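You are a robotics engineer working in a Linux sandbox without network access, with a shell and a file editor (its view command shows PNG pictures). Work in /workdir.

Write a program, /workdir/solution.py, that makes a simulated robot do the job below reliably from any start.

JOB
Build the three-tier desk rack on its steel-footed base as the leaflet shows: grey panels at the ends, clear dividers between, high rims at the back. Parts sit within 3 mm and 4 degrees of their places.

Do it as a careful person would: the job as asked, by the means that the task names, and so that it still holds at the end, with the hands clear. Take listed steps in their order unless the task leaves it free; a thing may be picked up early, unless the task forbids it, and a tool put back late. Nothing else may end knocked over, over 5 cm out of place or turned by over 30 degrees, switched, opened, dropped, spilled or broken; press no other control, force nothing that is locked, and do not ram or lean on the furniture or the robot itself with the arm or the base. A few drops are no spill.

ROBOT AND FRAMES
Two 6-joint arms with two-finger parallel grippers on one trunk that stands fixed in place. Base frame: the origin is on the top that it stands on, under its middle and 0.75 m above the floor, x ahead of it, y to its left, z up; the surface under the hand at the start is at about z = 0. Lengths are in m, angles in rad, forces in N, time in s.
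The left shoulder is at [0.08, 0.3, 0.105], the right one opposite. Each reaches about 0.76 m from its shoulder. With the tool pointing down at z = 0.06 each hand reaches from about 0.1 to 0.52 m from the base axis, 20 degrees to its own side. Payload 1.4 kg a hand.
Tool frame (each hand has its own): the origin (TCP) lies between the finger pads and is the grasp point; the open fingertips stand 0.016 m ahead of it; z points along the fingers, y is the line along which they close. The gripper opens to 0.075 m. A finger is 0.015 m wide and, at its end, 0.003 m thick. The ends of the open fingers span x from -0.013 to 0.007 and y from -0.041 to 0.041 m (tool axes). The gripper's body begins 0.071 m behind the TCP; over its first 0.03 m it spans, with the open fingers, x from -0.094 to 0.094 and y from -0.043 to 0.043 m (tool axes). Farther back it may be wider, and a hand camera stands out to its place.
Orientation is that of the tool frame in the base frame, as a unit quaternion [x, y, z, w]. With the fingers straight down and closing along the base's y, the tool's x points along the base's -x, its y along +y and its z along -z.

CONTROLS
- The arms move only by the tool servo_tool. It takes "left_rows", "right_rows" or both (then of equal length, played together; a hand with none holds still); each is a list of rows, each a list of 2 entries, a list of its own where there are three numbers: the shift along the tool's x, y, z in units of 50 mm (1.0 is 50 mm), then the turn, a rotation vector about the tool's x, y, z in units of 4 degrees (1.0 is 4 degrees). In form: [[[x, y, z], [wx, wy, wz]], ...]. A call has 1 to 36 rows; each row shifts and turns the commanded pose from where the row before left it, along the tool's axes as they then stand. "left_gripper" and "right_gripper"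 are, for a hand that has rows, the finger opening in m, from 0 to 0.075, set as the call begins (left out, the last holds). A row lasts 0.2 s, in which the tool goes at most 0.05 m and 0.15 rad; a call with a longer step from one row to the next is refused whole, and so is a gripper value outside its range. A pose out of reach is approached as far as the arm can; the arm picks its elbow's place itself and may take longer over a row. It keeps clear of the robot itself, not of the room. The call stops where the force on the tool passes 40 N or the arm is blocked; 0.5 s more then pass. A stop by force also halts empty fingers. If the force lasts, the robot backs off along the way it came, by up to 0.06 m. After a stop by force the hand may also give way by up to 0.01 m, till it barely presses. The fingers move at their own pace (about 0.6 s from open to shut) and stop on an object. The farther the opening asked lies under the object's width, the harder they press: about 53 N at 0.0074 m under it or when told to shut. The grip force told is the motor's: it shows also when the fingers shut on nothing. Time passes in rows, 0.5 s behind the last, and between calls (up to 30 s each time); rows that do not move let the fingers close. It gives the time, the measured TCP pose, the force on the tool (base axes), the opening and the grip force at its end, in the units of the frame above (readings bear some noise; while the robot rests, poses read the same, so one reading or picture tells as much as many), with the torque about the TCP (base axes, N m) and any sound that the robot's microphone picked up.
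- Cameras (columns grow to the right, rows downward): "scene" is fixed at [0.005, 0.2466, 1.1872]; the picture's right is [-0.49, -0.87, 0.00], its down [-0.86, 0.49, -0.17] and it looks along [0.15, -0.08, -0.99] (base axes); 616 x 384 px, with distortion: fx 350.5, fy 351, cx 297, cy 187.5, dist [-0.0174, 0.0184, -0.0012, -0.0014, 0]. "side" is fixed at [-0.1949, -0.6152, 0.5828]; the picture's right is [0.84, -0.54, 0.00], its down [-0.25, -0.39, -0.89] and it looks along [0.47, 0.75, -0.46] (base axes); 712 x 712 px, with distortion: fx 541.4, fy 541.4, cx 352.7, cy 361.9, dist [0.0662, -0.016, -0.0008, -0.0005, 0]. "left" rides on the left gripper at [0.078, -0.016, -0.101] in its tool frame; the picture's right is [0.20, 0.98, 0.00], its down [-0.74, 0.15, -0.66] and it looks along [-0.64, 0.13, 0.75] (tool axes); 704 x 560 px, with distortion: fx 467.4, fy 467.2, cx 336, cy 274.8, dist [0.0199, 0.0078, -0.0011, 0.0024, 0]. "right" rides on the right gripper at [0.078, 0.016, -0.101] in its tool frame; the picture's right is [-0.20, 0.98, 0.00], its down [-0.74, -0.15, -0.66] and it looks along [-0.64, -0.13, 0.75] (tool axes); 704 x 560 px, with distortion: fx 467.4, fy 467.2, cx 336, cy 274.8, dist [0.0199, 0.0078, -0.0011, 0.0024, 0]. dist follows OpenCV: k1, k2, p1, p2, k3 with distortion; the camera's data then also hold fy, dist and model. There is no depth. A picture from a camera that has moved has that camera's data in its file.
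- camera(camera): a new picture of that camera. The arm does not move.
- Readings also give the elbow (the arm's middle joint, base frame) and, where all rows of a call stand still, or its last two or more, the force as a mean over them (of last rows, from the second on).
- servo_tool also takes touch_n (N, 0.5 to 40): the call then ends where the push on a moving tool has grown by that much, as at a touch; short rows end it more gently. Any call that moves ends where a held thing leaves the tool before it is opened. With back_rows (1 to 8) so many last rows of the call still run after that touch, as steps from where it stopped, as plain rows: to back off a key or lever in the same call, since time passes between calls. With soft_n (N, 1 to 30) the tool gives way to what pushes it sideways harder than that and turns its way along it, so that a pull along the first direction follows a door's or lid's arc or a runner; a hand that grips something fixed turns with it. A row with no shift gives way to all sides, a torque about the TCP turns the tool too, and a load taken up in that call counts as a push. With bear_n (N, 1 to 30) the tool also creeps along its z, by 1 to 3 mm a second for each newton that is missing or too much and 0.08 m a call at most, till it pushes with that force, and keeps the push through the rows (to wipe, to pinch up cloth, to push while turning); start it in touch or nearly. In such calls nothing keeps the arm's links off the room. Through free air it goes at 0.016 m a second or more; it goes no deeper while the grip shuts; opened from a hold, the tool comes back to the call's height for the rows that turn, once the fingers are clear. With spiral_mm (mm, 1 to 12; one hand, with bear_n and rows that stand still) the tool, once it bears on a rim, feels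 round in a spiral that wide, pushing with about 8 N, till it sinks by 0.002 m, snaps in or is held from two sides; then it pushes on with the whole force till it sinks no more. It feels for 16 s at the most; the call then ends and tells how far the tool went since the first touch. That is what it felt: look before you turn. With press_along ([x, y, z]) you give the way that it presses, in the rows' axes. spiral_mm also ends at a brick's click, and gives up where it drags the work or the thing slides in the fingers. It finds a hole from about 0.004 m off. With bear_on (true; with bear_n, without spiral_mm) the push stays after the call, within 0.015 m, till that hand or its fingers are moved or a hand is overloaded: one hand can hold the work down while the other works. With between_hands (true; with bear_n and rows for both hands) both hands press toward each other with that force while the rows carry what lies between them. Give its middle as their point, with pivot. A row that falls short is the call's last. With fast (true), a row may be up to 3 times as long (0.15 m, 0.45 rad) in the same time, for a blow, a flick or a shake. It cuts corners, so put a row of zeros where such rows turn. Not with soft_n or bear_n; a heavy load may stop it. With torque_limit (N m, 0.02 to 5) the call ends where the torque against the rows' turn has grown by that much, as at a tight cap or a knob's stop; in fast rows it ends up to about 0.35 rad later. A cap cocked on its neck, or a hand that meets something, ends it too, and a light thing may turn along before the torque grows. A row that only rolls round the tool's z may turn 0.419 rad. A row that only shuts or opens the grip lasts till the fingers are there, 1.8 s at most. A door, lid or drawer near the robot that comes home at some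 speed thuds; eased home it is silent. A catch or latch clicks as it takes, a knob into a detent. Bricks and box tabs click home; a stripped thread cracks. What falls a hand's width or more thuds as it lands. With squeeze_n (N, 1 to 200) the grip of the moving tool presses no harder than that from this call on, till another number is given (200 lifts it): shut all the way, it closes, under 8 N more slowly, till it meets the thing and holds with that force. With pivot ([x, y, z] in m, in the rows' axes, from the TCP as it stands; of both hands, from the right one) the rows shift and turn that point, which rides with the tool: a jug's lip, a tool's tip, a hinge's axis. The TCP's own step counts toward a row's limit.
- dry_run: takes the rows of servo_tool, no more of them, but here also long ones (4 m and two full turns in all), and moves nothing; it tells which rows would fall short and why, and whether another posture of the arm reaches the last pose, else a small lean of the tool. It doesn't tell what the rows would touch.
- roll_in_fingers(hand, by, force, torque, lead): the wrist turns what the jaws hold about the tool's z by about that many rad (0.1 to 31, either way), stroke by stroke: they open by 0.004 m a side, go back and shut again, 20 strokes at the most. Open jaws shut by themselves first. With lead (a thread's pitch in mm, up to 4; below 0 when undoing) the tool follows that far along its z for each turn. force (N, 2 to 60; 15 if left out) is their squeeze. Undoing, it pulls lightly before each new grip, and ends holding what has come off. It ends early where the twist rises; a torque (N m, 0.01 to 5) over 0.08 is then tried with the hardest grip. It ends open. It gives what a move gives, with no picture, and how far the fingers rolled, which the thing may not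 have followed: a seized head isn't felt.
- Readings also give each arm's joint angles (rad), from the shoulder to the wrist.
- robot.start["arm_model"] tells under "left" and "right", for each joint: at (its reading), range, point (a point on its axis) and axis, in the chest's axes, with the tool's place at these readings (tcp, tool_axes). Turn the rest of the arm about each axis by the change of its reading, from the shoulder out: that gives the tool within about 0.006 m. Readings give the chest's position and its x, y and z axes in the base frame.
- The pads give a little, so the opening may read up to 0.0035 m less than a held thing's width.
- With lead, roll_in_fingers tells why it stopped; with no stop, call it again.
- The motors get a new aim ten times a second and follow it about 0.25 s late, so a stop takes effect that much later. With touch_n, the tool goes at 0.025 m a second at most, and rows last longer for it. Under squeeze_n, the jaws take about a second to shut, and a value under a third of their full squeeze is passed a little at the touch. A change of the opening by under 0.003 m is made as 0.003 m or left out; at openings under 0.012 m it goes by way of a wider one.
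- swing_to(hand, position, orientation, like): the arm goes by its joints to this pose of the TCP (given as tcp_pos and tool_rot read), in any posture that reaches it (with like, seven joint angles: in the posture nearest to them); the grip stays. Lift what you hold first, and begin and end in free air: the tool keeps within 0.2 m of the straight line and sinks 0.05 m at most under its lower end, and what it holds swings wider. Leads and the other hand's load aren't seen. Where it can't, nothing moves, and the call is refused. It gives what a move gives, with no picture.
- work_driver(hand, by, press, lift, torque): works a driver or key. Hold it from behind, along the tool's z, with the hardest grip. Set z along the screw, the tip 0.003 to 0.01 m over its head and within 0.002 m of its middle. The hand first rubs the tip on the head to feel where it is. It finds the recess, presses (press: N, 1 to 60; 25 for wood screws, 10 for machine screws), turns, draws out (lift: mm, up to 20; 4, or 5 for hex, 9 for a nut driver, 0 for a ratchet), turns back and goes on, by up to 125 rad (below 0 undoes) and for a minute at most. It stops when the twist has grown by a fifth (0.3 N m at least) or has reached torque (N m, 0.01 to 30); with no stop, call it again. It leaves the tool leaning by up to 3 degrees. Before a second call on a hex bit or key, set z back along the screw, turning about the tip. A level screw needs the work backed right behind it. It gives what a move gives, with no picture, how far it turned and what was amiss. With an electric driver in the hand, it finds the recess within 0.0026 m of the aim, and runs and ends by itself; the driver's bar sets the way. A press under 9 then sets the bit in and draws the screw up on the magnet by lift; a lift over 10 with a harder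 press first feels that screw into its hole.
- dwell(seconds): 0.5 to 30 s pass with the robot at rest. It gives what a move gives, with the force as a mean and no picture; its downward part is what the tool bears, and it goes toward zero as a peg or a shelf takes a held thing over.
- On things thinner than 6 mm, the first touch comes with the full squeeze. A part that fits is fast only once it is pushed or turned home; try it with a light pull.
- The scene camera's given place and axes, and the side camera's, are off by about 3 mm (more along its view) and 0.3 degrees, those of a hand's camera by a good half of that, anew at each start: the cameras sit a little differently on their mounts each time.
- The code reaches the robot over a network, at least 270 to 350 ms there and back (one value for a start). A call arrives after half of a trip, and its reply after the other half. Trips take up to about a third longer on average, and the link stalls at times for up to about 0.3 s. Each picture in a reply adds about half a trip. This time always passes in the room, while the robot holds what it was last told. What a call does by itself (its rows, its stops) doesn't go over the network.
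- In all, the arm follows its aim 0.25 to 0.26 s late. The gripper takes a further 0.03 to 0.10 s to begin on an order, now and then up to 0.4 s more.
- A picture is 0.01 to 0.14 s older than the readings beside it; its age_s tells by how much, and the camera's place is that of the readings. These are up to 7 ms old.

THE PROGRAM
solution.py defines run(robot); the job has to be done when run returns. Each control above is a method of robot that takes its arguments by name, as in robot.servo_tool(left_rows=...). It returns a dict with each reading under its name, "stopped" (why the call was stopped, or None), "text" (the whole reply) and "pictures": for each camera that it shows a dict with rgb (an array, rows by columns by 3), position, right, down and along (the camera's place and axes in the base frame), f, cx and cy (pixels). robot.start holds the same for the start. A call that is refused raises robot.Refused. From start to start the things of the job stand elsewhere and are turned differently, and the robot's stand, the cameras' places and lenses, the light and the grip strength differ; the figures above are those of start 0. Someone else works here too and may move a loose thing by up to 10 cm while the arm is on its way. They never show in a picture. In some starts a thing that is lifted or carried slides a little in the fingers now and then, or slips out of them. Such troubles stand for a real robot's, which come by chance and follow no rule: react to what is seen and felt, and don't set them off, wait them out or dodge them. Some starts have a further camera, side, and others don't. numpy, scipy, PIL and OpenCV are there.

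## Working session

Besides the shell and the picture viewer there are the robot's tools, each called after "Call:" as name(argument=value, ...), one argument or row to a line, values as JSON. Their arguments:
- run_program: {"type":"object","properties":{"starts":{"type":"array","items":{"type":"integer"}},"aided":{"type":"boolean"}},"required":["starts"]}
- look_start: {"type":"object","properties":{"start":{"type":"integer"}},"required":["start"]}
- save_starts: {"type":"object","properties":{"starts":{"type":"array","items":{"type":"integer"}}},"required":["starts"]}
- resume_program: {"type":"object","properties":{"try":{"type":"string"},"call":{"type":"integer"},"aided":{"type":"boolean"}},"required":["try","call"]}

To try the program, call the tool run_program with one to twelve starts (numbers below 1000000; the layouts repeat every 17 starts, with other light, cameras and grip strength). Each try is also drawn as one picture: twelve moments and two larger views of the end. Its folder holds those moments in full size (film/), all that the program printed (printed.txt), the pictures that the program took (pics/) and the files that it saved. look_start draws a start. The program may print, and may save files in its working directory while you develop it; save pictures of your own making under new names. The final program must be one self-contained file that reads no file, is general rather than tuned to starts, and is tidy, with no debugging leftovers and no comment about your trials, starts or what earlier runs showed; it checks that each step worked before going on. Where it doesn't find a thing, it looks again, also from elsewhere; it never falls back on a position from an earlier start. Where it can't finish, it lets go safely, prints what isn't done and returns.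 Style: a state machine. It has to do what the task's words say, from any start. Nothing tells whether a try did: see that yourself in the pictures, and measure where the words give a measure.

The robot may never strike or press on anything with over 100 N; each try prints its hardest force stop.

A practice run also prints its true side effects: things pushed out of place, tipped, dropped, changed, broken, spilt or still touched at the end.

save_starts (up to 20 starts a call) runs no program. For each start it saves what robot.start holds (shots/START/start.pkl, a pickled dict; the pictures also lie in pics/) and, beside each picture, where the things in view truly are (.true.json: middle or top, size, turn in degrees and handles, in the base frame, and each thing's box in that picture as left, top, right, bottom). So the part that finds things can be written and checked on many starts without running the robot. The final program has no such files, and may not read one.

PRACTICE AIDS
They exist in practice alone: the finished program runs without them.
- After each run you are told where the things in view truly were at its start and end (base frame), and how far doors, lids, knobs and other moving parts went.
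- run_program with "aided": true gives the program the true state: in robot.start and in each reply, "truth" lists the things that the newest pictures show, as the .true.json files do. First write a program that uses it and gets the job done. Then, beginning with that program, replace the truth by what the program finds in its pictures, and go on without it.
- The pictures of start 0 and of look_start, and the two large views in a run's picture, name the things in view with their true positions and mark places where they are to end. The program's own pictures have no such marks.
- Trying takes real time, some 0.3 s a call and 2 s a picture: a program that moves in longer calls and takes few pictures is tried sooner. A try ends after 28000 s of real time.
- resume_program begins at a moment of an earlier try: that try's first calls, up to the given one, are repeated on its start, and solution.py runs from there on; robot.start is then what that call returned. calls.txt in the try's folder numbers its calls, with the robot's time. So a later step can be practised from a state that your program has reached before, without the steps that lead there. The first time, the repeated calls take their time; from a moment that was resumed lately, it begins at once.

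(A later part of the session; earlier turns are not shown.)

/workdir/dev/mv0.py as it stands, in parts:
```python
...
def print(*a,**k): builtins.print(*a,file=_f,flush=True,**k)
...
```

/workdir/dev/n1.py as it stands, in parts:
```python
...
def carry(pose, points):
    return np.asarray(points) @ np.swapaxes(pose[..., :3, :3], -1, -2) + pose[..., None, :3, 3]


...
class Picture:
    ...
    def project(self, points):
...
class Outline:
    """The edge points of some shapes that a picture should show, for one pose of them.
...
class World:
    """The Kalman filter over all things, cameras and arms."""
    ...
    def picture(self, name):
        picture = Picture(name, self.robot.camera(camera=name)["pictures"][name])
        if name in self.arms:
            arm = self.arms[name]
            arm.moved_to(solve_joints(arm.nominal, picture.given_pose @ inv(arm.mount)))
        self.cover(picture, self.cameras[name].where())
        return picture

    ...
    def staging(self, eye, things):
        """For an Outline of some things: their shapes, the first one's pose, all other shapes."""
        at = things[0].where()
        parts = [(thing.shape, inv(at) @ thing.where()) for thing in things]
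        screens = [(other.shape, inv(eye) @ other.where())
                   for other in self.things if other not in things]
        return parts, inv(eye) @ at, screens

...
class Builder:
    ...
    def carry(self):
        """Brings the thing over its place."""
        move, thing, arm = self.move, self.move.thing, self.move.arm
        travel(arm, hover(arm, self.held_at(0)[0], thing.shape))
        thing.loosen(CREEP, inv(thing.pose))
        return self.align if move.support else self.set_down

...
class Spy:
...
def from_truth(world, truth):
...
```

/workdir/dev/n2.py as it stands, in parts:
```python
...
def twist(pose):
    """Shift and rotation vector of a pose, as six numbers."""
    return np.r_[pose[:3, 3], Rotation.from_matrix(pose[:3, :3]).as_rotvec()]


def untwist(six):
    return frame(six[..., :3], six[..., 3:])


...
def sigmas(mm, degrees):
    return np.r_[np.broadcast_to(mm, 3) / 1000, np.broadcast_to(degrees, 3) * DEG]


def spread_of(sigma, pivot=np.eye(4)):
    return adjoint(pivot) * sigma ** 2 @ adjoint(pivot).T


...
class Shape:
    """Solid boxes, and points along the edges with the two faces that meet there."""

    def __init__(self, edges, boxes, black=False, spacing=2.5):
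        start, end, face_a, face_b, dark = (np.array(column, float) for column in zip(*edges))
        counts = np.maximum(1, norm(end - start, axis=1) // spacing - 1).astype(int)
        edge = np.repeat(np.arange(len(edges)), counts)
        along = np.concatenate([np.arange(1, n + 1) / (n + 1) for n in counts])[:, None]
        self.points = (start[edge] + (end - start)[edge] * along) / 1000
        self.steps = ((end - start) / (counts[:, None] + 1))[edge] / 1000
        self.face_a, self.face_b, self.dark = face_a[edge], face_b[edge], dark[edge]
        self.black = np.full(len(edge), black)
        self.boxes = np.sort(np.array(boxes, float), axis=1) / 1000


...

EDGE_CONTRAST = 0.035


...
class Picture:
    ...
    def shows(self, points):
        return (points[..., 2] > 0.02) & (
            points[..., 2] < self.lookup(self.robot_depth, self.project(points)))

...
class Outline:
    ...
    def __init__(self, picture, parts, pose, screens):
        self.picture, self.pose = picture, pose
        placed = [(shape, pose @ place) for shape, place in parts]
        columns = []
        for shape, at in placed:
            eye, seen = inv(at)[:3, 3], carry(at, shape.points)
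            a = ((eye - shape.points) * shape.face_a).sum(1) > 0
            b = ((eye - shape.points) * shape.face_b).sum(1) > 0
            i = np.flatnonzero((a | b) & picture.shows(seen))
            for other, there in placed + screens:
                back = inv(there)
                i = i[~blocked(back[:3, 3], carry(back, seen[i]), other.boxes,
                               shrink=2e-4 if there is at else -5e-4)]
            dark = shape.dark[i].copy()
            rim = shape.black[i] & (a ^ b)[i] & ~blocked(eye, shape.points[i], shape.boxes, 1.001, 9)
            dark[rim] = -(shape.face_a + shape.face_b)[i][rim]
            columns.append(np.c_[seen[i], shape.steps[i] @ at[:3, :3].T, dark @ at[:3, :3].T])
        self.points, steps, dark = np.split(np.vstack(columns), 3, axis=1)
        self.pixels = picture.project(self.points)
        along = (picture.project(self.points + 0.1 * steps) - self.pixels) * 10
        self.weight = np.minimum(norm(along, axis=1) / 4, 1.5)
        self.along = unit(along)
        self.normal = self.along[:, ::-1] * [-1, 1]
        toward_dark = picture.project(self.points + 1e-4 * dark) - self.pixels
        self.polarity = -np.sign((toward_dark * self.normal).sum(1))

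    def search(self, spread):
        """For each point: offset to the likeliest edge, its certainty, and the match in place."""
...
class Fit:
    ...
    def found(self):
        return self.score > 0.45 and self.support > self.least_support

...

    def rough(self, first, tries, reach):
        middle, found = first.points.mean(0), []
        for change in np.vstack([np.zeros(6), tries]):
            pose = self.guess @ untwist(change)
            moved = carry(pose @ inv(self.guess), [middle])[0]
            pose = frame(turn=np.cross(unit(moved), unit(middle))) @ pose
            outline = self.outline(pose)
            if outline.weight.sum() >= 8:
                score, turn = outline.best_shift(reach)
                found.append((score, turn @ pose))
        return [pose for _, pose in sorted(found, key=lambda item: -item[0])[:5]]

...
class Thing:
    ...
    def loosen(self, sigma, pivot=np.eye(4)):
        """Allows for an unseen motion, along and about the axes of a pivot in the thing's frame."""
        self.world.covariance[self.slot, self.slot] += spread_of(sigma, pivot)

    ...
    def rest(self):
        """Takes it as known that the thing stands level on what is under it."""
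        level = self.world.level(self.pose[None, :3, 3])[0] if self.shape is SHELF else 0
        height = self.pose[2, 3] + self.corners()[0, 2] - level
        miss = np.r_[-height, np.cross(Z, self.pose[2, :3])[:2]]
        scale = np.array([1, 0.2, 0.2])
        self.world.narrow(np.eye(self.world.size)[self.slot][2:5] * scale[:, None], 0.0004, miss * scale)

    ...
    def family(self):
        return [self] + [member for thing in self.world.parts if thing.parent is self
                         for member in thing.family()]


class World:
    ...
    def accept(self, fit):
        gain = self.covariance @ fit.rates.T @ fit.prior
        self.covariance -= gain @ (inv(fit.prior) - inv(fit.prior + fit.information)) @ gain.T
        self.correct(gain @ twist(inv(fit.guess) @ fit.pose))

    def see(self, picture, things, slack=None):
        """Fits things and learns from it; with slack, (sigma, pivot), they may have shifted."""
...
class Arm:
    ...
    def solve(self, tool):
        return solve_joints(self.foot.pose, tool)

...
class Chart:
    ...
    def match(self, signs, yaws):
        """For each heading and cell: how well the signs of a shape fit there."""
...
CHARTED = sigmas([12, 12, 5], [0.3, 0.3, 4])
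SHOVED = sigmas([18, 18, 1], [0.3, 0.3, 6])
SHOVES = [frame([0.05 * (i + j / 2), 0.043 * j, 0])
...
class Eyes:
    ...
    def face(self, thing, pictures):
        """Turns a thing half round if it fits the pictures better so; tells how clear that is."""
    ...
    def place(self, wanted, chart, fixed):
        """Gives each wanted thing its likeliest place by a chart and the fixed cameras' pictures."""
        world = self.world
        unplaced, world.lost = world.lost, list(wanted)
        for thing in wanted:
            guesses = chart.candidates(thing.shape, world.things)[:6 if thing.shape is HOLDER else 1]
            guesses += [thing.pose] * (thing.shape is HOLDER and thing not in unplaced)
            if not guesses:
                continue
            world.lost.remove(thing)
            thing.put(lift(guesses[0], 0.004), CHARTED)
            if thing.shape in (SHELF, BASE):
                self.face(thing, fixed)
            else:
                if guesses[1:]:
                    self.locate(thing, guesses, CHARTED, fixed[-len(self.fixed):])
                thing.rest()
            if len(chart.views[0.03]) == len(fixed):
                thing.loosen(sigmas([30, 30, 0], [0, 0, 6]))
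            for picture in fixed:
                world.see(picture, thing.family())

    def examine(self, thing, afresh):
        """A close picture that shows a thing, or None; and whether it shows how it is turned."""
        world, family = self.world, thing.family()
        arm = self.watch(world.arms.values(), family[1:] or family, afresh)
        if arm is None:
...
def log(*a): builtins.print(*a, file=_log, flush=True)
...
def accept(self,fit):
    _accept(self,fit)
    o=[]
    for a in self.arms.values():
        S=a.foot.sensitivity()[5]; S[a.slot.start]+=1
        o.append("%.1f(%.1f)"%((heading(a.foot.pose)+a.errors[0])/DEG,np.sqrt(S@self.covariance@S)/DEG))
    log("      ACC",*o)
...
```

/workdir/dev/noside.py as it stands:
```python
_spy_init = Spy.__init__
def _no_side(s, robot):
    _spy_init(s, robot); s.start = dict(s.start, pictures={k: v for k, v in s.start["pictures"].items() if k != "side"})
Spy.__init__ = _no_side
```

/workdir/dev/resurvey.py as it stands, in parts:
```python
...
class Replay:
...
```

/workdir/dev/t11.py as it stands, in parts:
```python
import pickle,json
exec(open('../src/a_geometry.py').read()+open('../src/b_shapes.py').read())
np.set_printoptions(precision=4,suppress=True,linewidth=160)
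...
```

```bash
cd /workdir/dev; sed -e '/^for d in sys.argv\[2:\]:/,$d' resurvey.py > t53.py; cat >> t53.py <<'EOF'
R=Replay(sys.argv[2]);w=R.world=World(Spy(R));truth={}
for i,r in enumerate([R.start]+[x[2] for x in R.rec[:R.end]]):
    for t in r.get('truth') or []:
        if (t['name'],tuple(t['centre'])) not in truth and 'panel' not in t['name'] and 'div' not in t['name']: print(i,t['name'],t['centre'],t['yaw'])
        truth[(t['name'],tuple(t['centre']))]=t
from_truth(w,list(truth.values()))
p=w.picture('scene');print(p.given_pose[:3,3],p.focus)
K=5;u=p.project(carry(inv(p.eye),[(.33,0.05,.08)]))[0].astype(int);x0,y0=u[0]-100,u[1]-60
im=cv2.resize((np.clip(p.rgb[y0:y0+120,x0:x0+200,::-1]/200.,0,1)**.6*255).astype(np.uint8),None,fx=K,fy=K,interpolation=cv2.INTER_CUBIC)
for t in w.things:
    o=Outline(p,*w.staging(p.eye,[t]))
    for q in o.pixels[::3]: cv2.circle(im,tuple(((q-[x0,y0]+.5)*K).astype(int).tolist()),1,(0,0,255),-1)
cv2.imwrite('/workdir/view/a.png',im)
EOF
python t53.py n1.py 017_start141
```

```text
0 rack base [0.25, 0.034, 0.029] 82.0
0 black rack shelf [0.185, 0.385, 0.025] -91.0
0 black rack shelf [0.482, 0.365, 0.025] 87.0
0 leaflet [0.539, -0.212, 0.133] -85.0
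[-1.0147 -2.3224  0.9669] [520.3 521.2]
```

View /workdir/view/a.png

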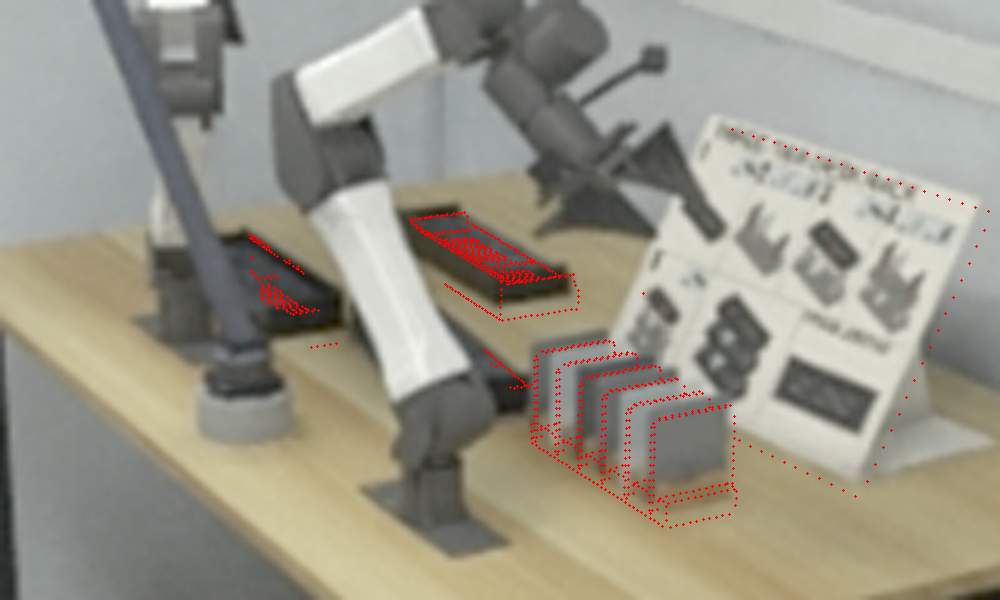

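```bash
cd /workdir; python - <<'EOF'
p='src/b_shapes.py'; s=open(p).read()
s=s.replace('''        self.black = np.full(len(edge), black)
''','''        self.black, self.fine = np.full(len(edge), black), (self.face_a == self.face_b).all(1)
''')
s=s.replace('''    """Solid boxes, and points along the edges with the two faces that meet there."""''','''    """Solid boxes, and points along the edges with the two faces that meet there; the fine
    edges, of slots and vents, lie within one face."""''')
open(p,'w').write(s)
p='src/c_vision.py'; s=open(p).read()
s=s.replace('''            i = np.flatnonzero((a | b) & picture.shows(seen))
''','''            blurred = shape.fine & (norm(eye) > COARSE_PIXEL * picture.focus[0])
            i = np.flatnonzero((a | b) & ~blurred & picture.shows(seen))
''')
s=s.replace("EDGE_CONTRAST = 0.035\n","EDGE_CONTRAST, COARSE_PIXEL = 0.035, 0.0042\n")
s=s.replace('''    def rough(self, first''','''    def slacken(self, spread):
        """Weighs the picture anew, as if the guess had been that much less sure."""
        pull = (self.prior + self.information) @ twist(inv(self.guess) @ self.pose)
        self.prior = inv(inv(self.prior) + spread)
        self.pose = self.guess @ untwist(np.linalg.solve(self.prior + self.information, pull))

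    def rough(self, first''')
open(p,'w').write(s)
p='src/i_machine.py'; s=open(p).read()
s=s.replace('''                thing.rest()
            for picture in fixed:
                world.see(picture, thing.family())
''','''                thing.rest()
            vague = VAGUE
            for picture in fixed:
                fit = world.fit(picture, thing.family())
                if fit.found():
                    thing.loosen(vague)
                    fit.slacken(spread_of(vague))
                    world.accept(fit)
                    vague = 0 * VAGUE
''')
s=s.replace("SHOVED = sig","VAGUE = sigmas([80, 80, 0], [0, 0, 10])\nSHOVED = sig")
open(p,'w').write(s)
EOF
cat src/[a-z]_*.py dev/dbg.py dev/dbg2.py dev/noside.py > dev/n1.py
sed -e 's/vague = VAGUE$/vague = VAGUE * (len(chart.views[0.03]) == len(fixed))/' dev/n1.py > dev/n2.py
cd dev; export OMP_NUM_THREADS=1 OPENBLAS_NUM_THREADS=1
(python resurvey.py n1.py 017_start141 016_start112 017_start136 017_start116 > o1.txt 2>&1 &  python resurvey.py n2.py 017_start141 016_start112 017_start136 017_start116 > o3.txt 2>&1; wait); cat o1.txt; echo; cat o3.txt
```

```text
017_start141 S    3    5 -0.7 (15) |   4    4 -1.0 (12) |   9    7  1.0 (12) |  10   12  0.5 ( 9) |  13   18  2.3 ( 9) 49s
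over
017_start141 I   -1    5  0.1 ( 5) |   2    7  1.1 ( 4) |   9    7  1.0 (12) |   6    7  0.6 ( 4) |   9    5  0.2 ( 5) 63s
016_start112 S  -15   -3  0.0 (12) | -11   -5 -0.0 (12) |  17  -12  3.0 (12) |  23    7  0.0 (11) |  30   11  2.9 (11) 38s
016_start112 I   -0    8  2.2 ( 4) |  -4   -2  1.4 ( 3) |   4   -2  2.2 ( 3) |  17   -1  1.5 ( 5) |  29    6  2.8 (11) 74s
017_start136 S  -14   -4  0.2 ( 5) | -10   -5 -0.1 ( 4) | -14   -5 -0.7 ( 5) | -12   -7 -0.0 ( 5) | -13   -4 -0.2 ( 5) 67s
over
017_start136 I  -13   -4  0.0 ( 4) | -13   -4 -0.0 ( 4) | -13   -4 -0.5 (12) | -14   -6 -0.1 ( 4) | -11   -5 -0.2 ( 4) 80s
017_start116 S    5    1 -1.0 (12) |   0    0  1.0 (12) |   3   -6  0.3 (11) |  -2  -13 -0.1 ( 8) |  -1  -14  0.9 ( 8) 50s
017_start116 I    3   -2 -0.4 ( 4) |   2   -1 -0.2 ( 4) |   2   -3  0.1 ( 4) |  -3   -9 -1.1 ( 5) |   7   -9 -0.4 ( 6) 77s

017_start141 S    6    7 -1.2 ( 8) |   4    4 -1.0 (12) |   9    7  1.0 (12) |   9   10  0.4 ( 7) |  13   14  1.9 ( 7) 49s
over
017_start141 I   -1    6  0.2 ( 4) |   3    8  1.1 ( 3) |   9    7  1.0 (12) |   7    8  0.7 ( 4) |  10    6  0.3 ( 4) 63s
016_start112 S  -15   -3  0.0 (12) | -11   -5 -0.0 (12) |  17  -12  3.0 (12) |  20    5  0.2 ( 7) |  23    5  2.1 ( 8) 35s
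016_start112 I   -0    7  2.2 ( 4) |  -4   -2  1.3 ( 3) |   3   -2  2.1 ( 3) |  16   -1  1.5 ( 5) |  23    3  2.1 ( 7) 67s
017_start136 S  -12   -2  0.2 ( 4) |  -9   -3 -0.1 ( 3) | -12   -3 -0.7 ( 4) | -11   -5 -0.0 ( 4) | -11   -3 -0.2 ( 4) 63s
over
017_start136 I  -12   -3  0.0 ( 4) | -12   -3 -0.0 ( 3) | -12   -3 -0.5 (12) | -12   -4 -0.0 ( 3) | -10   -3 -0.2 ( 4) 76s
017_start116 S    5    1 -1.0 (12) |   0    0  1.0 (12) |   5   -5 -1.0 ( 8) |  -3  -12 -0.3 ( 6) |   1  -10  1.1 ( 6) 52s
017_start116 I    2   -3 -0.5 ( 4) |   1   -1 -0.3 ( 4) |   1   -4  0.0 ( 4) |  -4  -10 -1.2 ( 5) |   5   -9 -0.4 ( 5) 81s
```

```bash
cd /workdir; sed -e 's/vague = VAGUE$/vague = 0 * VAGUE/' dev/n1.py > dev/n2.py
cd dev; export OMP_NUM_THREADS=1 OPENBLAS_NUM_THREADS=1
(python resurvey.py n1.py 016_start116 017_start103 017_start147 017_start149 > o1.txt 2>&1 &  python resurvey.py n2.py 017_start141 016_start112 017_start116 016_start116 > o3.txt 2>&1; wait); cat o1.txt; echo; cat o3.txt
python - <<'EOF'
import glob,re,numpy as np
A=[];P=[]
for f in glob.glob('/workdir/runs/01[5-7]*/log.txt'):
    L=[l for l in open(f) if ' fit ' not in l]; st=None
    for i,l in enumerate(L):
        if l.startswith('== '): st=l.split()[1]; last=None; n=0
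        m=re.search(r'doubt \[(.*?)\]',l)
        if m: last=max(map(float,m.group(1).split())); n+=1
        if re.match(r'   #\d+ t\d+ ',l) and last is not None and n>=2:
            if st=='align': A.append((last,f[14:27])); st=None
            if st=='approach': P.append((last,f[14:27])); st=None
print(len(A),sorted(A)[-10:],np.median([a for a,_ in A]));print(len(P),sorted(P)[-10:],np.median([a for a,_ in P]))
EOF
```

```text
016_start116 S    5    1 -1.0 (12) |   0    6  1.0 (12) |   6   12  0.7 (12) |   2    5  0.2 ( 9) |   5    6  1.4 (10) 57s
016_start116 Trouble('the shelf is not where it should be')
016_start116 I    5    1 -1.0 (12) |   0    6  1.0 (12) |   1    1  0.6 ( 6) |   1   -1  0.3 ( 8) |   5    0  0.7 ( 8) 78s
017_start103 S    6    1  0.4 ( 4) |   8    0 -0.5 ( 4) |   8   -2 -0.1 ( 4) |   8   -2  0.2 ( 5) |  10    1 -0.2 ( 4) 58s
017_start103 I    7   -0  0.4 ( 4) |   6    1 -0.3 ( 4) |   5    1 -0.3 ( 3) |   6   -1  0.3 ( 4) |  11    0 -0.3 ( 4) 91s
017_start147 S   -3   -4 -0.2 ( 5) |  -3   -4  0.0 ( 4) |  -2   -3 -0.6 ( 4) |  -5   -4 -0.2 ( 5) |  -2   -6 -0.1 ( 5) 64s
017_start147 Trouble('the shelf is not where it should be')
017_start147 I   -3   -3 -0.4 ( 4) |  -2   -4 -0.1 (12) |  -3   -4 -0.8 ( 4) |  -4   -6 -0.1 ( 4) |  -1   -7 -0.4 ( 5) 76s
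017_start149 S    1    3 -0.6 ( 4) |   0   -1 -0.2 ( 4) |   2   -0 -0.3 ( 4) |  -0   -2  0.0 ( 4) |   1   -2 -0.9 ( 5) 61s
017_start149 I    0    1 -0.6 ( 4) |   1    2 -0.2 ( 3) |   0    3  0.1 ( 3) |  -1    0 -0.1 ( 4) |   3   -5 -0.8 ( 4) 93s

017_start141 S    6   15 -0.3 ( 8) |   4   16 -1.0 (12) |   3    7  1.0 (12) |  11   19  0.7 ( 6) |  17   26  2.0 ( 7) 50s
over
017_start141 I   -2    9  0.2 ( 4) |   4   14  1.4 ( 3) | -13    6  0.4 (12) |   9   14  0.9 ( 3) |  12   12  0.4 ( 4) 66s
016_start112 S  -15   -3  0.0 (12) | -11   -5 -0.0 (12) |  17  -12  3.0 (12) |  21    6  0.2 ( 7) |  24    6  2.0 ( 8) 52s
016_start112 I   -0    8  2.2 ( 4) |  -4   -1  1.4 ( 3) |   3   -2  2.2 ( 3) |  17   -0  1.5 ( 5) |  24    4  2.1 ( 7) 89s
017_start116 S    5    1 -1.0 (12) |   0    0  1.0 (12) |   7    5 -0.1 ( 8) |   4    1  0.2 ( 6) |   9    3  1.3 ( 6) 53s
017_start116 I    2    5  0.1 ( 4) |   2    4  0.2 ( 4) |   4    3  0.5 ( 4) |   4   -1 -0.1 ( 5) |  11    0  0.0 ( 5) 82s
016_start116 S    5    1 -1.0 (12) |   6    6  1.0 (12) |   7    2 -0.0 ( 8) |   3   -3  0.1 ( 6) |   8   -1  1.3 ( 6) 54s
016_start116 Trouble('the shelf is not where it should be')
016_start116 I   28    6  0.2 ( 5) |   6    6  1.0 (12) |   3   -1  1.1 ( 4) |   5   -2  0.3 ( 5) |   8   -4  0.2 ( 5) 71s
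227 [(2.2, '016_start110/'), (2.2, '016_start125/'), (2.2, '016_start125/'), (2.4, '015_start65/l'), (2.5, '015_start54/l'), (2.6, '017_start139/'), (8.0, '017_start141/'), (8.2, '017_start136/'), (8.2, '017_start136/'), (8.2, '017_start136/')] 0.8
269 [(1.9, '015_start65/l'), (1.9, '015_start85/l'), (1.9, '015_start98/l'), (1.9, '016_start117/'), (1.9, '016_start125/'), (1.9, '017_start116/'), (1.9, '017_start147/'), (1.9, '017_start148/'), (1.9, '017_start149/'), (2.0, '016_start111/')] 1.1
```

```bash
cd /workdir; grep -n "TROUBLE\|####\|doubt \[.*8\.2" runs/017_start136/log.txt | cut -c1-200 | head -40
```

```text
149:#### move base by left lean 0 grip [0.    0.049 0.046] q 0.30 to [0.281 0.186 0.008] 168 on None
192:#### move grey panel by left lean 20 grip [-0.    -0.012  0.026] q 0.16 to [0.408 0.156 0.069] 168 on base
278:#### move grey panel by right lean 30 grip [-0.    -0.017  0.026] q 0.17 to [0.165 0.207 0.069] -12 on base
372:#### move clear divider by right lean 40 grip [-0.    -0.022  0.026] q 0.18 to [0.322 0.174 0.069] -12 on base
489:#### move shelf by left lean 20 grip [0.    0.049 0.046] q 0.29 to [0.287 0.182 0.11 ] 168 on base
562:#### move grey panel by right lean 60 grip [-0.    -0.029  0.026] q 0.26 to [0.409 0.156 0.171] -12 on shelf
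660:#### move grey panel by right lean 50 grip [-0.    -0.026  0.026] q 0.27 to [0.166 0.206 0.172] -11 on shelf
695:   -> off [  0.9  -1.6  64.7 | -0.98 -0.20  0.04] doubt [2.7 3.8 8.2] in hand [ -2.9   0.3   6.3 |  0.34 21.80 -0.67] true ([11.0, -9.8, 34.6], 'yaw', 5.0, 'tilt', 21)
705:   -> off [  0.9  -1.9  64.6 | -0.96 -0.20  0.08] doubt [2.7 3.8 8.2] in hand [ -2.9   0.3   6.3 |  0.34 21.80 -0.67] true ([11.0, -9.8, 35.6], 'yaw', 4.0, 'tilt', 21)
804:   -> off [ -0.8   5.6  57.8 | -0.89 -0.10 -0.03] doubt [2.8 3.9 8.2] in hand [ -2.9   0.3   6.2 |  0.35 21.69 -0.67] true ([7.3, -2.4, 27.6], 'yaw', 4.0, 'tilt', 19)
811:   -> off [ -0.8   5.2  57.8 | -0.89 -0.10  0.02] doubt [2.8 3.9 8.2] in hand [ -2.8   0.3   6.2 |  0.35 21.68 -0.67] true ([7.3, -2.4, 27.6], 'yaw', 4.0, 'tilt', 19)
824:   -> off [ -0.2  10.9  51.0 |  5.59 -0.27 -0.13] doubt [2.8 3.9 8.3] in hand [ -2.8   0.3   6.2 |  0.35 21.68 -0.67] true ([8.2, 8.0, 21.6], 'yaw', 2.0, 'tilt', 14)
831:   -> off [ -0.2  11.0  51.1 |  5.60 -0.27 -0.15] doubt [2.8 3.9 8.3] in hand [ -2.9   0.3   6.2 |  0.35 21.67 -0.67] true ([8.2, 8.0, 21.6], 'yaw', 2.0, 'tilt', 14)
910:   -> off [ -1.6   5.1  57.2 | -1.08  0.04  0.04] doubt [2.7 3.8 8.2] in hand [ -2.9   0.3   6.2 |  0.35 21.65 -0.67] true ([5.9, -0.6, 27.6], 'yaw', 2.0, 'tilt', 15)
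922:   -> off [ -1.1   5.3  57.0 | -1.13  0.02  0.09] doubt [2.7 3.8 8.2] in hand [ -2.9   0.3   6.3 |  0.36 21.67 -0.67] true ([6.9, -0.4, 27.6], 'yaw', 2.0, 'tilt', 16)
1088:!! TROUBLE the right arm stopped: out of reach
1158:#### move clear divider by right lean 50 grip [-0.    -0.026  0.026] q 0.27 to [0.322 0.173 0.171] -12 on shelf
1254:#### move shelf by left lean 10 grip [0.    0.049 0.046] q 0.26 to [0.461 0.414 0.   ] 118 on None
1268:!! TROUBLE the shelf has left the fingers
1325:#### move shelf by left lean 10 grip [0.    0.049 0.046] q 0.29 to [0.451 0.415 0.   ] 114 on None
1360:#### move shelf by left lean 42 grip [0.    0.049 0.046] q 0.26 to [0.287 0.181 0.212] 168 on shelf
```

```bash
cd /workdir; sed -n '676,1157p' runs/017_start136/log.txt | grep -v "fit.*\(leaflet\|holder\|shelf\|base\)" | sed -e 's/  */ /g' | cut -c1-200 | head -120
```

```text
 #219 fit right grey panel x1 score 0.62 sup 96/ 149 d [ 0.0 0.7 -0.3 | -0.09 0.02 -0.09] need 25 0.6s
 -> rel [ 0.2 1.3 -0.2 | -0.51 -0.24 0.38] doubt [0.5 1. 0.8] true ([0.243, -0.147, 0.055], -90.0, 0, 'est', [0.23, -0.15, 0.053])
== grasp #219 t763 real 2026
 #221 t771 r n13 at [ 0.2022 -0.1507 0.1463] miss [ -1.3 -0.5 -2.4 | -0.62 0.58 0.28] dq [1 5 2 5 7 3] F [-0.7, -2.0, -3.9] w 0.0050
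 #222 fit right grey panel x1 score 0.26 sup 25/ 87 d [ 0.4 -0.6 -0.2 | -0.47 -0.87 0.36] need 27 0.2s
 #222 fit right grey panel x1 score 0.50 sup 58/ 87 d [ -0.2 -4.9 -9.9 | -21.49 -0.82 0.21] need 31 wide 0.2s
 ~~ wide fit taken for grey panel
 -> off [128.3 -338.4 -60.8 | -19.08 14.41 -77.24] doubt [1. 3.5 7.4] in hand [ -2.9 0.3 6.3 | 0.34 21.80 -0.67] true ([115.7, -339.2, -84.4], 'yaw', -78.0, 'tilt', 32)
== carry #222 t771 real 2040
 route right <lambda> (0.12, 0.4, 0.025) corners None gaps [24. 32.] goal [ 1.33 0.02 1.71 0.16 0.05 -0.02] 4.3s
 route right <lambda> (0.2, 0.8, 0.025) corners 4 gaps [24. 32.] goal [ 1.33 0.02 1.71 0.16 0.05 -0.02] 0.6s
 #223 t782 r n18 at [0.1593 0.1717 0.2619] miss [ -0.2 -2.3 -5.0 | -0.97 0.03 0.04] dq [ 0 -2 7 11 0 4] F [-0.9, -2.8, -2.8] w 0.0051
== align #223 t782 real 2059
 #224 fit right grey panel x1 score 0.08 sup 8/ 99 d [ 0.3 -0.8 0.2 | 0.39 -0.06 -0.07] need 24 0.0s
 #224 fit right grey panel x1 score 0.10 sup 11/ 99 d [ 0.7 -9.7 -1.8 | -4.36 -0.26 -0.61] need 31 wide 0.4s
 -> off [ 0.9 -1.6 64.7 | -0.98 -0.20 0.04] doubt [2.7 3.8 8.2] in hand [ -2.9 0.3 6.3 | 0.34 21.80 -0.67] true ([11.0, -9.8, 34.6], 'yaw', 5.0, 'tilt', 21)
 viewpoint left ['shelf', 'grey panel'] cost 2.75 [-0.06 -0.77 1.63 1.41 -0.08 -0.96] 1.0s
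 route left <lambda> (0.12, 0.4, 0.025) corners 3 gaps [43. 39.] goal [-0.06 -0.77 1.63 1.41 -0.08 -0.96] 0.3s
 #225 t789 l n11 at [0.2058 0.3107 0.3228] miss [ -3.1 -1.0 1.1 | -0.02 -0.23 -0.39] dq [-10 -7 -5 8 2 2] F [0.4, 1.6, 2.3] w 0.0276
 #226 fit left grey panel x1 score 0.25 sup 52/ 107 d [ 5.0 4.7 8.8 | -5.96 0.89 -0.70] need 65 0.5s
 #226 fit left grey panel x1 score 0.31 sup 37/ 107 d [ -1.2 3.9 -5.2 | 17.03 0.34 0.16] need 87 wide 0.4s
 -> off [ 0.9 -1.9 64.6 | -0.96 -0.20 0.08] doubt [2.7 3.8 8.2] in hand [ -2.9 0.3 6.3 | 0.34 21.80 -0.67] true ([11.0, -9.8, 35.6], 'yaw', 4.0, 'tilt', 21)
 #227 t795 r n3 at [0.162 0.1808 0.2527] miss [ 1.1 2.8 9.7 | 1.31 -0.59 -0.04] dq [ 0 0 -18 -7 -2 4] F [0.3, -0.4, 3.2] w 0.0050
 #228 t797 r n5 at [0.1635 0.1872 0.2451] miss [ 2.1 9.3 26.4 | 5.40 -1.66 0.17] dq [ 0 -5 -14 -79 0 6] F [-0.8, 0.8, 4.8] w 0.0050
 #229 t799 r n4 at [0.1606 0.1816 0.2456] miss [ 0.2 7.6 26.9 | 5.27 -1.18 0.46] dq [ 0 -12 -13 -70 7 0] F [0.3, 5.3, 2.3] w 0.0050
 #230 fit right grey panel x1 score 0.08 sup 10/ 99 d [ 0.5 -1.0 0.4 | 0.83 -0.02 0.02] need 24 0.0s
 #230 fit right grey panel x1 score 0.10 sup 11/ 99 d [ 0.6 -11.7 -3.0 | -6.32 -0.26 -0.50] need 31 wide 0.4s
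 -> off [ -0.2 10.5 51.6 | 5.32 0.48 0.42] doubt [2.7 3.9 8.3] in hand [ -2.9 0.3 6.3 | 0.34 21.80 -0.67] true ([10.6, 6.5, 21.6], 'yaw', 3.0, 'tilt', 15)
 #231 fit left grey panel x1 score 0.24 sup 32/ 109 d [ -4.9 -2.9 14.1 | 7.72 -0.44 0.55] need 67 0.2s
 #231 fit left grey panel x1 score 0.38 sup 45/ 109 d [ -2.9 -5.3 11.9 | 10.99 0.81 0.61] need 89 wide 0.3s
 -> off [ -0.2 10.3 51.6 | 5.34 0.49 0.44] doubt [2.7 3.9 8.3] in hand [ -2.9 0.3 6.3 | 0.34 21.80 -0.67] true ([10.6, 6.5, 21.6], 'yaw', 3.0, 'tilt', 15)
 -> off [ -0.3 10.4 51.6 | 5.38 0.47 0.43] doubt [2.7 3.9 8.3] in hand [ -2.9 0.3 6.2 | 0.35 21.75 -0.67] true ([10.6, 6.5, 21.6], 'yaw', 3.0, 'tilt', 15)
 #233 t808 r n4 at [0.1621 0.1836 0.2513] miss [ 1.0 5.5 8.4 | 2.41 -0.31 -0.05] dq [ 0 3 0 -46 0 -5] F [-1.0, -1.9, -2.3] w 0.0050
 #234 fit right grey panel x1 score 0.08 sup 9/ 99 d [ 0.4 -0.7 0.4 | 0.74 -0.02 0.00] need 24 0.1s
 #234 fit right grey panel x1 score 0.11 sup 12/ 99 d [ 0.9 -9.5 -1.6 | -4.22 -0.37 -0.80] need 31 wide 0.5s
 -> off [ 1.0 11.6 55.3 | 2.28 0.39 0.40] doubt [2.7 3.9 8.3] in hand [ -2.9 0.3 6.2 | 0.35 21.75 -0.67] true ([10.6, 6.5, 25.6], 'yaw', 4.0, 'tilt', 17)
 #235 fit left grey panel x1 score 0.32 sup 44/ 128 d [ 1.0 0.3 -0.1 | 1.84 -0.41 -0.10] need 66 1.0s
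 #235 fit left grey panel x1 score 0.36 sup 57/ 128 d [ -1.2 -0.6 8.6 | 15.11 -0.57 0.13] need 86 wide 1.0s
 -> off [ 1.0 11.7 55.3 | 2.27 0.38 0.40] doubt [2.7 3.9 8.3] in hand [ -2.9 0.3 6.2 | 0.35 21.75 -0.67] true ([10.8, 5.5, 24.6], 'yaw', 4.0, 'tilt', 17)
 -> off [ 0.9 11.7 55.3 | 2.29 0.37 0.40] doubt [2.7 3.9 8.3] in hand [ -2.9 0.3 6.2 | 0.35 21.73 -0.67] true ([10.8, 5.5, 24.6], 'yaw', 4.0, 'tilt', 17)
 #237 t818 r n3 at [0.1626 0.1819 0.2528] miss [ 0.9 3.9 9.6 | 1.80 -0.53 0.04] dq [ 0 1 -11 -23 0 1] F [0.3, 1.3, -1.7] w 0.0050
 #238 fit right grey panel x1 score 0.09 sup 10/ 99 d [ 0.5 -0.8 0.4 | 0.70 -0.01 0.01] need 24 0.0s
 #238 fit right grey panel x1 score 0.10 sup 12/ 99 d [ 0.7 -14.1 -3.0 | -6.47 -0.32 -0.60] need 31 wide 0.6s
 -> off [ 0.7 9.8 56.8 | 1.58 0.52 0.33] doubt [2.7 3.8 8.3] in hand [ -2.9 0.3 6.2 | 0.35 21.73 -0.67] true ([10.0, 4.3, 24.6], 'yaw', 4.0, 'tilt', 17)
 #239 fit left grey panel x1 score 0.25 sup 35/ 128 d [ 0.4 1.8 -0.7 | 2.16 -0.60 0.16] need 66 0.7s
 #239 fit left grey panel x1 score 0.35 sup 44/ 128 d [ -2.2 -7.5 4.7 | 14.82 0.30 0.26] need 86 wide 0.7s
 -> off [ 0.7 9.8 56.8 | 1.58 0.52 0.33] doubt [2.7 3.8 8.3] in hand [ -2.9 0.3 6.2 | 0.35 21.73 -0.67] true ([10.2, 3.3, 26.6], 'yaw', 4.0, 'tilt', 17)
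 -> off [ 0.1 10.2 56.8 | 1.59 0.52 0.13] doubt [2.9 4.1 8.3] in hand [ -2.9 0.3 6.2 | 0.35 21.72 -0.67] true ([10.2, 3.3, 26.6], 'yaw', 4.0, 'tilt', 17)
 #241 t826 r n3 at [0.1622 0.1799 0.253 ] miss [ 0.5 2.7 10.0 | 1.87 -0.51 0.04] dq [ 0 -4 -6 -23 0 1] F [1.3, 5.9, 4.1] w 0.0050
 #242 fit right grey panel x1 score 0.10 sup 11/ 99 d [ 0.5 -1.3 0.5 | 0.89 -0.05 0.05] need 24 0.1s
 #242 fit right grey panel x1 score 0.10 sup 11/ 99 d [ 0.7 -6.3 -1.1 | -3.28 -0.26 -0.58] need 31 wide 0.8s
 -> off [ 0.3 8.6 56.9 | 1.82 0.09 0.32] doubt [2.9 4.1 8.3] in hand [ -2.9 0.3 6.2 | 0.35 21.72 -0.67] true ([9.4, 2.1, 26.6], 'yaw', 4.0, 'tilt', 17)
 #243 fit left grey panel x1 score 0.33 sup 45/ 126 d [ 1.3 0.8 -0.7 | 0.26 -0.17 -0.13] need 65 0.4s
 #243 fit left grey panel x1 score 0.35 sup 26/ 126 d [ -1.9 -0.6 -25.8 | -13.28 0.33 0.62] need 86 wide 0.3s
 -> off [ 0.6 7.5 56.9 | 1.83 0.09 0.66] doubt [2.8 3.9 8.3] in hand [ -2.9 0.3 6.2 | 0.35 21.71 -0.67] true ([9.4, 2.1, 26.6], 'yaw', 4.0, 'tilt', 17)
 -> off [ -0.1 8.8 56.9 | 1.85 0.09 0.36] doubt [2.9 4.2 8.3] in hand [ -2.9 0.3 6.2 | 0.35 21.70 -0.67] true ([9.4, 2.1, 26.6], 'yaw', 4.0, 'tilt', 17)
 #245 t834 r n3 at [0.1618 0.1786 0.2527] miss [ 0.2 1.5 9.8 | 2.05 -0.51 0.03] dq [ 0 -10 3 -30 0 0] F [1.9, 5.8, 4.0] w 0.0049
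 #246 fit right grey panel x1 score 0.10 sup 11/ 99 d [ 0.5 -1.4 0.4 | 0.78 -0.06 0.02] need 24 0.0s
 #246 fit right grey panel x1 score 0.10 sup 12/ 99 d [ 0.8 -12.0 -3.1 | -6.92 -0.34 -0.64] need 31 wide 0.6s
 -> off [ -0.1 7.8 57.1 | 1.96 -0.03 0.40] doubt [2.9 4.2 8.3] in hand [ -2.9 0.3 6.2 | 0.35 21.70 -0.67] true ([9.6, 1.2, 26.6], 'yaw', 4.0, 'tilt', 17)
 #247 fit left grey panel x1 score 0.28 sup 30/ 121 d [ 1.2 1.4 -22.7 | -1.18 0.01 -0.12] need 66 0.6s
 #247 fit left grey panel x1 score 0.39 sup 57/ 121 d [ -1.9 2.4 5.5 | 15.36 -0.26 0.40] need 86 wide 0.3s
 -> off [ 0.4 6.7 57.1 | 1.96 -0.02 0.67] doubt [2.8 3.9 8.3] in hand [ -2.9 0.3 6.2 | 0.35 21.70 -0.67] true ([9.6, 1.2, 26.6], 'yaw', 4.0, 'tilt', 17)
 -> off [ 0.3 6.8 57.2 | 1.98 -0.02 0.62] doubt [2.8 3.9 8.3] in hand [ -2.9 0.3 6.2 | 0.35 21.69 -0.67] true ([9.6, 1.2, 27.6], 'yaw', 4.0, 'tilt', 17)
== seat #248 t834 real 2225
 #249 t846 r n17 at [0.1628 0.1824 0.2427] miss [ 1.9 9.0 35.9 | 7.28 -1.95 0.10] dq [ 0 -19 -8 -104 -1 2] F [0.1, 3.9, 5.0] w 0.0049
 #250 t851 r n21 at [0.1624 0.1804 0.2509] miss [ 2.8 10.2 27.4 | 5.73 -1.08 0.62] dq [ -7 -6 -16 -79 18 0] F [1.5, -1.5, -0.6] w 0.0049
 #251 t854 r n6 at [0.1603 0.1791 0.2555] miss [ -1.7 -1.1 -15.4 | -2.99 0.38 -0.58] dq [ 10 16 -1 37 -20 0] F [-0.1, -5.0, -3.3] w 0.0049
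== align #251 t854 real 2251
 #252 fit right grey panel x1 score 0.10 sup 12/ 99 d [ 0.5 -1.2 0.5 | 0.90 -0.06 0.01] need 24 0.1s
 #252 fit right grey panel x1 score 0.10 sup 12/ 99 d [ 0.9 -13.5 -2.8 | -6.67 -0.36 -0.72] need 31 wide 0.8s
 -> off [ -0.8 5.6 57.8 | -0.89 -0.10 -0.03] doubt [2.8 3.9 8.2] in hand [ -2.9 0.3 6.2 | 0.35 21.69 -0.67] true ([7.3, -2.4, 27.6], 'yaw', 4.0, 'tilt', 19)
 viewpoint left ['shelf', 'grey panel'] cost 1.95 [-0.09 -0.77 1.63 1.43 -0.06 -0.94] 2.6s
 #253 fit left grey panel x1 score 0.34 sup 50/ 121 d [ 1.3 1.4 2.8 | -4.13 0.52 -0.18] need 65 0.6s
 #253 fit left grey panel x1 score 0.33 sup 50/ 121 d [ -0.8 -0.5 4.1 | 17.37 0.30 -0.07] need 86 wide 0.8s
 -> off [ -0.8 5.2 57.8 | -0.89 -0.10 0.02] doubt [2.8 3.9 8.2] in hand [ -2.8 0.3 6.2 | 0.35 21.68 -0.67] true ([7.3, -2.4, 27.6], 'yaw', 4.0, 'tilt', 19)
 #254 t860 r n3 at [0.16 0.1818 0.2535] miss [ -0.5 3.4 10.6 | 2.46 -0.47 0.12] dq [ 2 -7 2 -39 0 -2] F [1.7, 5.0, 3.6] w 0.0049
 #255 t862 r n5 at [0.1625 0.187 0.2442] miss [ 1.9 8.5 25.5 | 5.85 -1.33 -0.05] dq [ 0 -10 0 -95 -2 -2] F [0.3, 1.2, 5.5] w 0.0049
 #256 t864 r n4 at [0.1614 0.1824 0.2442] miss [ 1.5 7.9 25.5 | 5.50 -1.33 0.09] dq [ 0 -11 -5 -83 0 0] F [1.4, 4.2, 4.6] w 0.0049
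 #257 fit right grey panel x1 score 0.10 sup 12/ 99 d [ 0.5 -1.3 0.4 | 0.64 -0.07 -0.03] need 24 0.0s
 #257 fit right grey panel x1 score 0.11 sup 13/ 99 d [ 1.0 -12.4 -2.6 | -5.94 -0.42 -0.89] need 31 wide 0.9s
 -> off [ -0.2 11.2 51.0 | 5.59 -0.27 -0.17] doubt [2.8 3.9 8.3] in hand [ -2.8 0.3 6.2 | 0.35 21.68 -0.67] true ([8.0, 9.0, 21.6], 'yaw', 2.0, 'tilt', 14)
 #258 fit left grey panel x1 score 0.35 sup 41/ 125 d [ 1.2 1.3 -15.0 | -4.61 0.48 -0.11] need 66 1.1s
 #258 fit left grey panel x1 score 0.40 sup 63/ 125 d [ -0.1 -1.9 11.8 | 11.36 0.20 -0.17] need 87 wide 1.2s
 -> off [ -0.2 10.9 51.0 | 5.59 -0.27 -0.13] doubt [2.8 3.9 8.3] in hand [ -2.8 0.3 6.2 | 0.35 21.68 -0.67] true ([8.2, 8.0, 21.6], 'yaw', 2.0, 'tilt', 14)
 -> off [ -0.2 11.0 51.1 | 5.60 -0.27 -0.15] doubt [2.8 3.9 8.3] in hand [ -2.9 0.3 6.2 | 0.35 21.67 -0.67] true ([8.2, 8.0, 21.6], 'yaw', 2.0, 'tilt', 14)
 #260 t875 r n4 at [0.1616 0.184 0.2505] miss [ 1.1 5.4 7.6 | 1.84 -0.39 0.01] dq [ 0 7 -9 -31 0 -1] F [-0.4, -2.7, -2.1] w 0.0049
 #261 fit right grey panel x1 score 0.10 sup 12/ 99 d [ 0.5 -1.3 0.4 | 0.68 -0.07 0.00] need 24 0.1s
 #261 fit right grey panel x1 score 0.11 sup 13/ 99 d [ 0.9 -9.4 -2.8 | -6.27 -0.33 -0.81] need 31 wide 1.5s
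 -> off [ -0.5 11.3 54.1 | 1.73 -0.15 -0.16] doubt [2.8 3.9 8.3] in hand [ -2.9 0.3 6.2 | 0.35 21.67 -0.67] true ([7.6, 5.9, 24.6], 'yaw', 3.0, 'tilt', 16)
 #262 fit left grey panel x1 score 0.30 sup 38/ 130 d [ 1.1 0.8 -15.9 | -4.59 0.60 -0.21] need 66 1.3s
 #262 fit left grey panel x1 score 0.37 sup 61/ 130 d [ -1.1 -1.4 9.2 | 13.78 0.69 0.07] need 86 wide 1.2s
 -> off [ -0.4 11.5 54.1 | 1.73 -0.16 -0.19] doubt [2.8 3.9 8.3] in hand [ -2.9 0.3 6.2 | 0.35 21.67 -0.67] true ([8.6, 6.1, 24.6], 'yaw', 3.0, 'tilt', 16)
 -> off [ -0.4 11.6 54.1 | 1.74 -0.15 -0.21] doubt [2.8 3.9 8.3] in hand [ -2.9 0.3 6.2 | 0.35 21.67 -0.67] true ([8.6, 6.1, 24.6], 'yaw', 3.0, 'tilt', 16)
 #264 t883 r n2 at [0.161 0.1829 0.2511] miss [ 0.9 4.5 8.2 | 2.19 -0.44 0.01] dq [ 0 1 0 -40 0 -2] F [2.1, 6.3, 4.6] w 0.0049
 #265 fit right grey panel x1 score 0.11 sup 12/ 99 d [ 0.5 -1.2 0.4 | 0.70 -0.05 -0.03] need 24 0.2s
 #265 fit right grey panel x1 score 0.11 sup 12/ 99 d [ 0.7 -12.8 -3.5 | -7.10 -0.36 -0.64] need 31 wide 1.9s
 -> off [ -0.5 10.4 54.3 | 2.03 -0.13 -0.21] doubt [2.8 3.9 8.3] in hand [ -2.9 0.3 6.2 | 0.35 21.67 -0.67] true ([8.6, 6.1, 23.6], 'yaw', 2.0, 'tilt', 16)
 #266 fit left grey panel x1 score 0.28 sup 34/ 130 d [ 1.3 1.4 -19.2 | -1.36 0.08 -0.16] need 65 0.2s
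 #266 fit left grey panel x1 score 0.35 sup 57/ 130 d [ -1.1 0.8 8.9 | 13.89 0.17 0.16] need 86 wide 0.3s
 -> off [ -0.5 10.6 54.3 | 2.02 -0.13 -0.24] doubt [2.8 3.9 8.3] in hand [ -2.9 0.3 6.2 | 0.35 21.67 -0.67] true ([8.6, 6.1, 23.6], 'yaw', 2.0, 'tilt', 16)
 -> off [ -0.5 10.7 54.4 | 2.03 -0.13 -0.27] doubt [2.8 3.9 8.3] in hand [ -2.9 0.3 6.2 | 0.35 21.66 -0.67] true ([8.6, 6.1, 23.6], 'yaw', 2.0, 'tilt', 16)
 #268 t893 r n2 at [0.1609 0.1828 0.2499] miss [ 0.9 4.4 6.8 | 2.28 -0.50 0.02] dq [ 0 -1 8 -49 0 -1] F [0.8, 5.5, 2.7] w 0.0049
 #269 fit right grey panel x1 score 0.11 sup 12/ 99 d [ 0.5 -1.0 0.4 | 0.73 -0.06 -0.06] need 24 0.1s
 #269 fit right grey panel x1 score 0.11 sup 11/ 99 d [ 0.5 -5.3 1.9 | 2.19 -0.13 -0.50] need 31 wide 0.9s
 -> off [ -0.5 10.4 54.3 | 2.06 -0.15 -0.26] doubt [2.8 3.9 8.3] in hand [ -2.9 0.3 6.2 | 0.35 21.66 -0.67] true ([8.6, 6.1, 23.6], 'yaw', 2.0, 'tilt', 16)
 #270 fit left grey panel x1 score 0.26 sup 45/ 130 d [ 0.9 0.9 10.4 | 5.34 -0.53 -0.15] need 65 0.4s
 #270 fit left grey panel x1 score 0.40 sup 65/ 130 d [ -0.8 1.8 8.8 | 14.92 -0.03 0.07] need 86 wide 0.7s
 -> off [ -0.5 10.5 54.2 | 2.05 -0.15 -0.29] doubt [2.8 3.9 8.3] in hand [ -2.9 0.3 6.2 | 0.35 21.66 -0.67] true ([8.6, 6.1, 23.6], 'yaw', 2.0, 'tilt', 16)
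 -> off [ -0.5 10.6 54.3 | 2.06 -0.15 -0.30] doubt [2.8 3.9 8.3] in hand [ -2.9 0.3 6.2 | 0.35 21.66 -0.67] true ([8.6, 6.1, 23.6], 'yaw', 2.0, 'tilt', 16)
 #272 t902 r n2 at [0.1598 0.1826 0.2499] miss [ -0.1 4.4 6.9 | 2.24 -0.47 0.13] dq [ 2 -1 8 -47 0 -1] F [1.8, 4.9, 4.0] w 0.0049
 #273 fit right grey panel x1 score 0.11 sup 12/ 99 d [ 0.5 -1.0 0.4 | 0.87 -0.04 -0.05] need 24 0.2s
 #273 fit right grey panel x1 score 0.12 sup 14/ 99 d [ 0.8 -11.4 -3.2 | -7.01 -0.36 -0.69] need 31 wide 1.5s
 -> off [ -1.6 10.6 54.1 | 2.06 -0.14 -0.19] doubt [2.7 3.9 8.3] in hand [ -2.9 0.3 6.2 | 0.35 21.66 -0.67] true ([8.5, 9.1, 23.6], 'yaw', 1.0, 'tilt', 15)
 #274 fit left grey panel x1 score 0.24 sup 41/ 124 d [ 1.7 1.5 10.0 | 3.44 -0.38 -0.23] need 66 0.2s
 #274 fit left grey panel x1 score 0.39 sup 31/ 124 d [ -2.2 2.6 -24.9 | -9.62 -0.06 0.99] need 87 wide 0.3s
 -> off [ -1.5 10.7 54.0 | 2.06 -0.14 -0.22] doubt [2.7 3.9 8.3] in hand [ -2.9 0.3 6.2 | 0.35 21.66 -0.67] true ([8.5, 9.1, 23.6], 'yaw', 1.0, 'tilt', 15)
 -> off [ -1.5 10.8 54.1 | 2.07 -0.14 -0.23] doubt [2.7 3.9 8.3] in hand [ -2.9 0.3 6.2 | 0.35 21.65 -0.67] true ([8.5, 9.1, 23.6], 'yaw', 1.0, 'tilt', 15)
== seat #275 t902 real 2433
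 #276 t914 r n16 at [0.161 0.1831 0.2417] miss [ 2.3 9.2 35.1 | 7.38 -1.74 -0.13] dq [ 0 -19 -4 -109 -4 -2] F [-0.2, 1.4, 5.6] w 0.0049
```

```bash
cd /workdir; cat dev/mont.py | head -12; python dev/mont.py view/a.png 3 0.62 0 runs/017_start136/ov/{219_right,222_right,224_right,226_left,231_left,253_left}.jpg; sed -n '925,1157p' runs/017_start136/log.txt | grep -v "fit.*\(leaflet\|holder\|shelf\|base\)" | grep -n "wide fit\|^==\|!!\|off" | sed -e 's/  */ /g' | cut -c1-190 | awk 'NR%3==0 || /==|!!|wide/' | head -50
```

```text
import sys
from PIL import Image, ImageDraw
# usage: mont.py out cols scale rot files...
out=sys.argv[1]; cols=int(sys.argv[2]); sc=float(sys.argv[3]); rot=int(sys.argv[4]); fs=sys.argv[5:]
ims=[]
for f in fs:
    i=Image.open(f).convert('RGB')
    if rot: i=i.rotate(rot,expand=True)
    i=i.resize((int(i.width*sc),int(i.height*sc)),Image.LANCZOS)
    ImageDraw.Draw(i).text((4,4),'/'.join(f.split('/')[-3:]),fill=(255,255,0)); ims.append(i)
w=max(i.width for i in ims);h=max(i.height for i in ims)
W=Image.new('RGB',(w*cols,h*((len(ims)+cols-1)//cols)))
10: -> off [ -2.3 11.5 48.1 | 4.97 -0.66 0.40] doubt [2.7 3.9 8.3] in hand [ -2.9 0.3 6.3 | 0.36 21.67 -0.67] true ([5.6, 10.5, 19.6], 'yaw', 2.0, 'tilt', 11)
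21: -> off [ -1.7 9.0 51.6 | 1.03 -0.69 0.18] doubt [2.7 3.8 8.3] in hand [ -2.9 0.3 6.3 | 0.36 21.68 -0.67] true ([5.5, 6.4, 23.6], 'yaw', 2.0, 'tilt', 13)
29: ~~ wide fit taken for grey panel
30: -> off [ 13.6 0.7 39.9 | -7.09 -4.93 -1.46] doubt [1.9 1.4 2.4] in hand [ 3.9 0.4 5.3 | 1.64 29.70 -2.71] true ([6.7, 5.6, 21.6], 'yaw', 2.0, 'tilt', 12)
37: ~~ wide fit taken for grey panel
38: -> off [ -4.7 7.8 35.0 | -11.48 -1.18 0.61] doubt [2.4 2.6 6.7] in hand [ -0.3 -0.0 13.9 | 2.48 40.18 -4.12] true ([-3.4, 9.6, 18.6], 'yaw', 2.0, 'tilt', 4)
50: -> off [ 0.6 1.1 23.4 | 0.48 0.42 0.60] doubt [2.4 1.4 3.7] in hand [ 11.5 -0.7 12.2 | 2.60 32.49 -5.46] true ([-2.4, 4.7, 16.6], 'yaw', 1.0, 'tilt', 1)
56:== seat #307 t988 real 2652
67: -> off [ 1.9 -1.4 6.4 | 1.98 -0.07 -0.68] doubt [1.5 0.8 2.5] in hand [ 14.0 -1.1 14.8 | 2.45 31.27 -5.17] true ([1.1, -1.7, 0.6], 'yaw', 0.0, 'tilt', 2)
76: -> off [ 1.7 1.5 3.2 | -0.11 0.03 -0.51] doubt [1.4 0.9 2.4] in hand [ 13.9 -1.1 15.0 | 2.35 31.16 -5.02] true ([0.4, 1.3, -0.4], 'yaw', 0.0, 'tilt', 1)
77:== release #317 t1014 real 2729
79:!! TROUBLE the right arm stopped: out of reach
80:== recover #319 t1025 real 2739
92:== identify #326 t1072 real 2880
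99:== choose #326 t1072 real 2880
```

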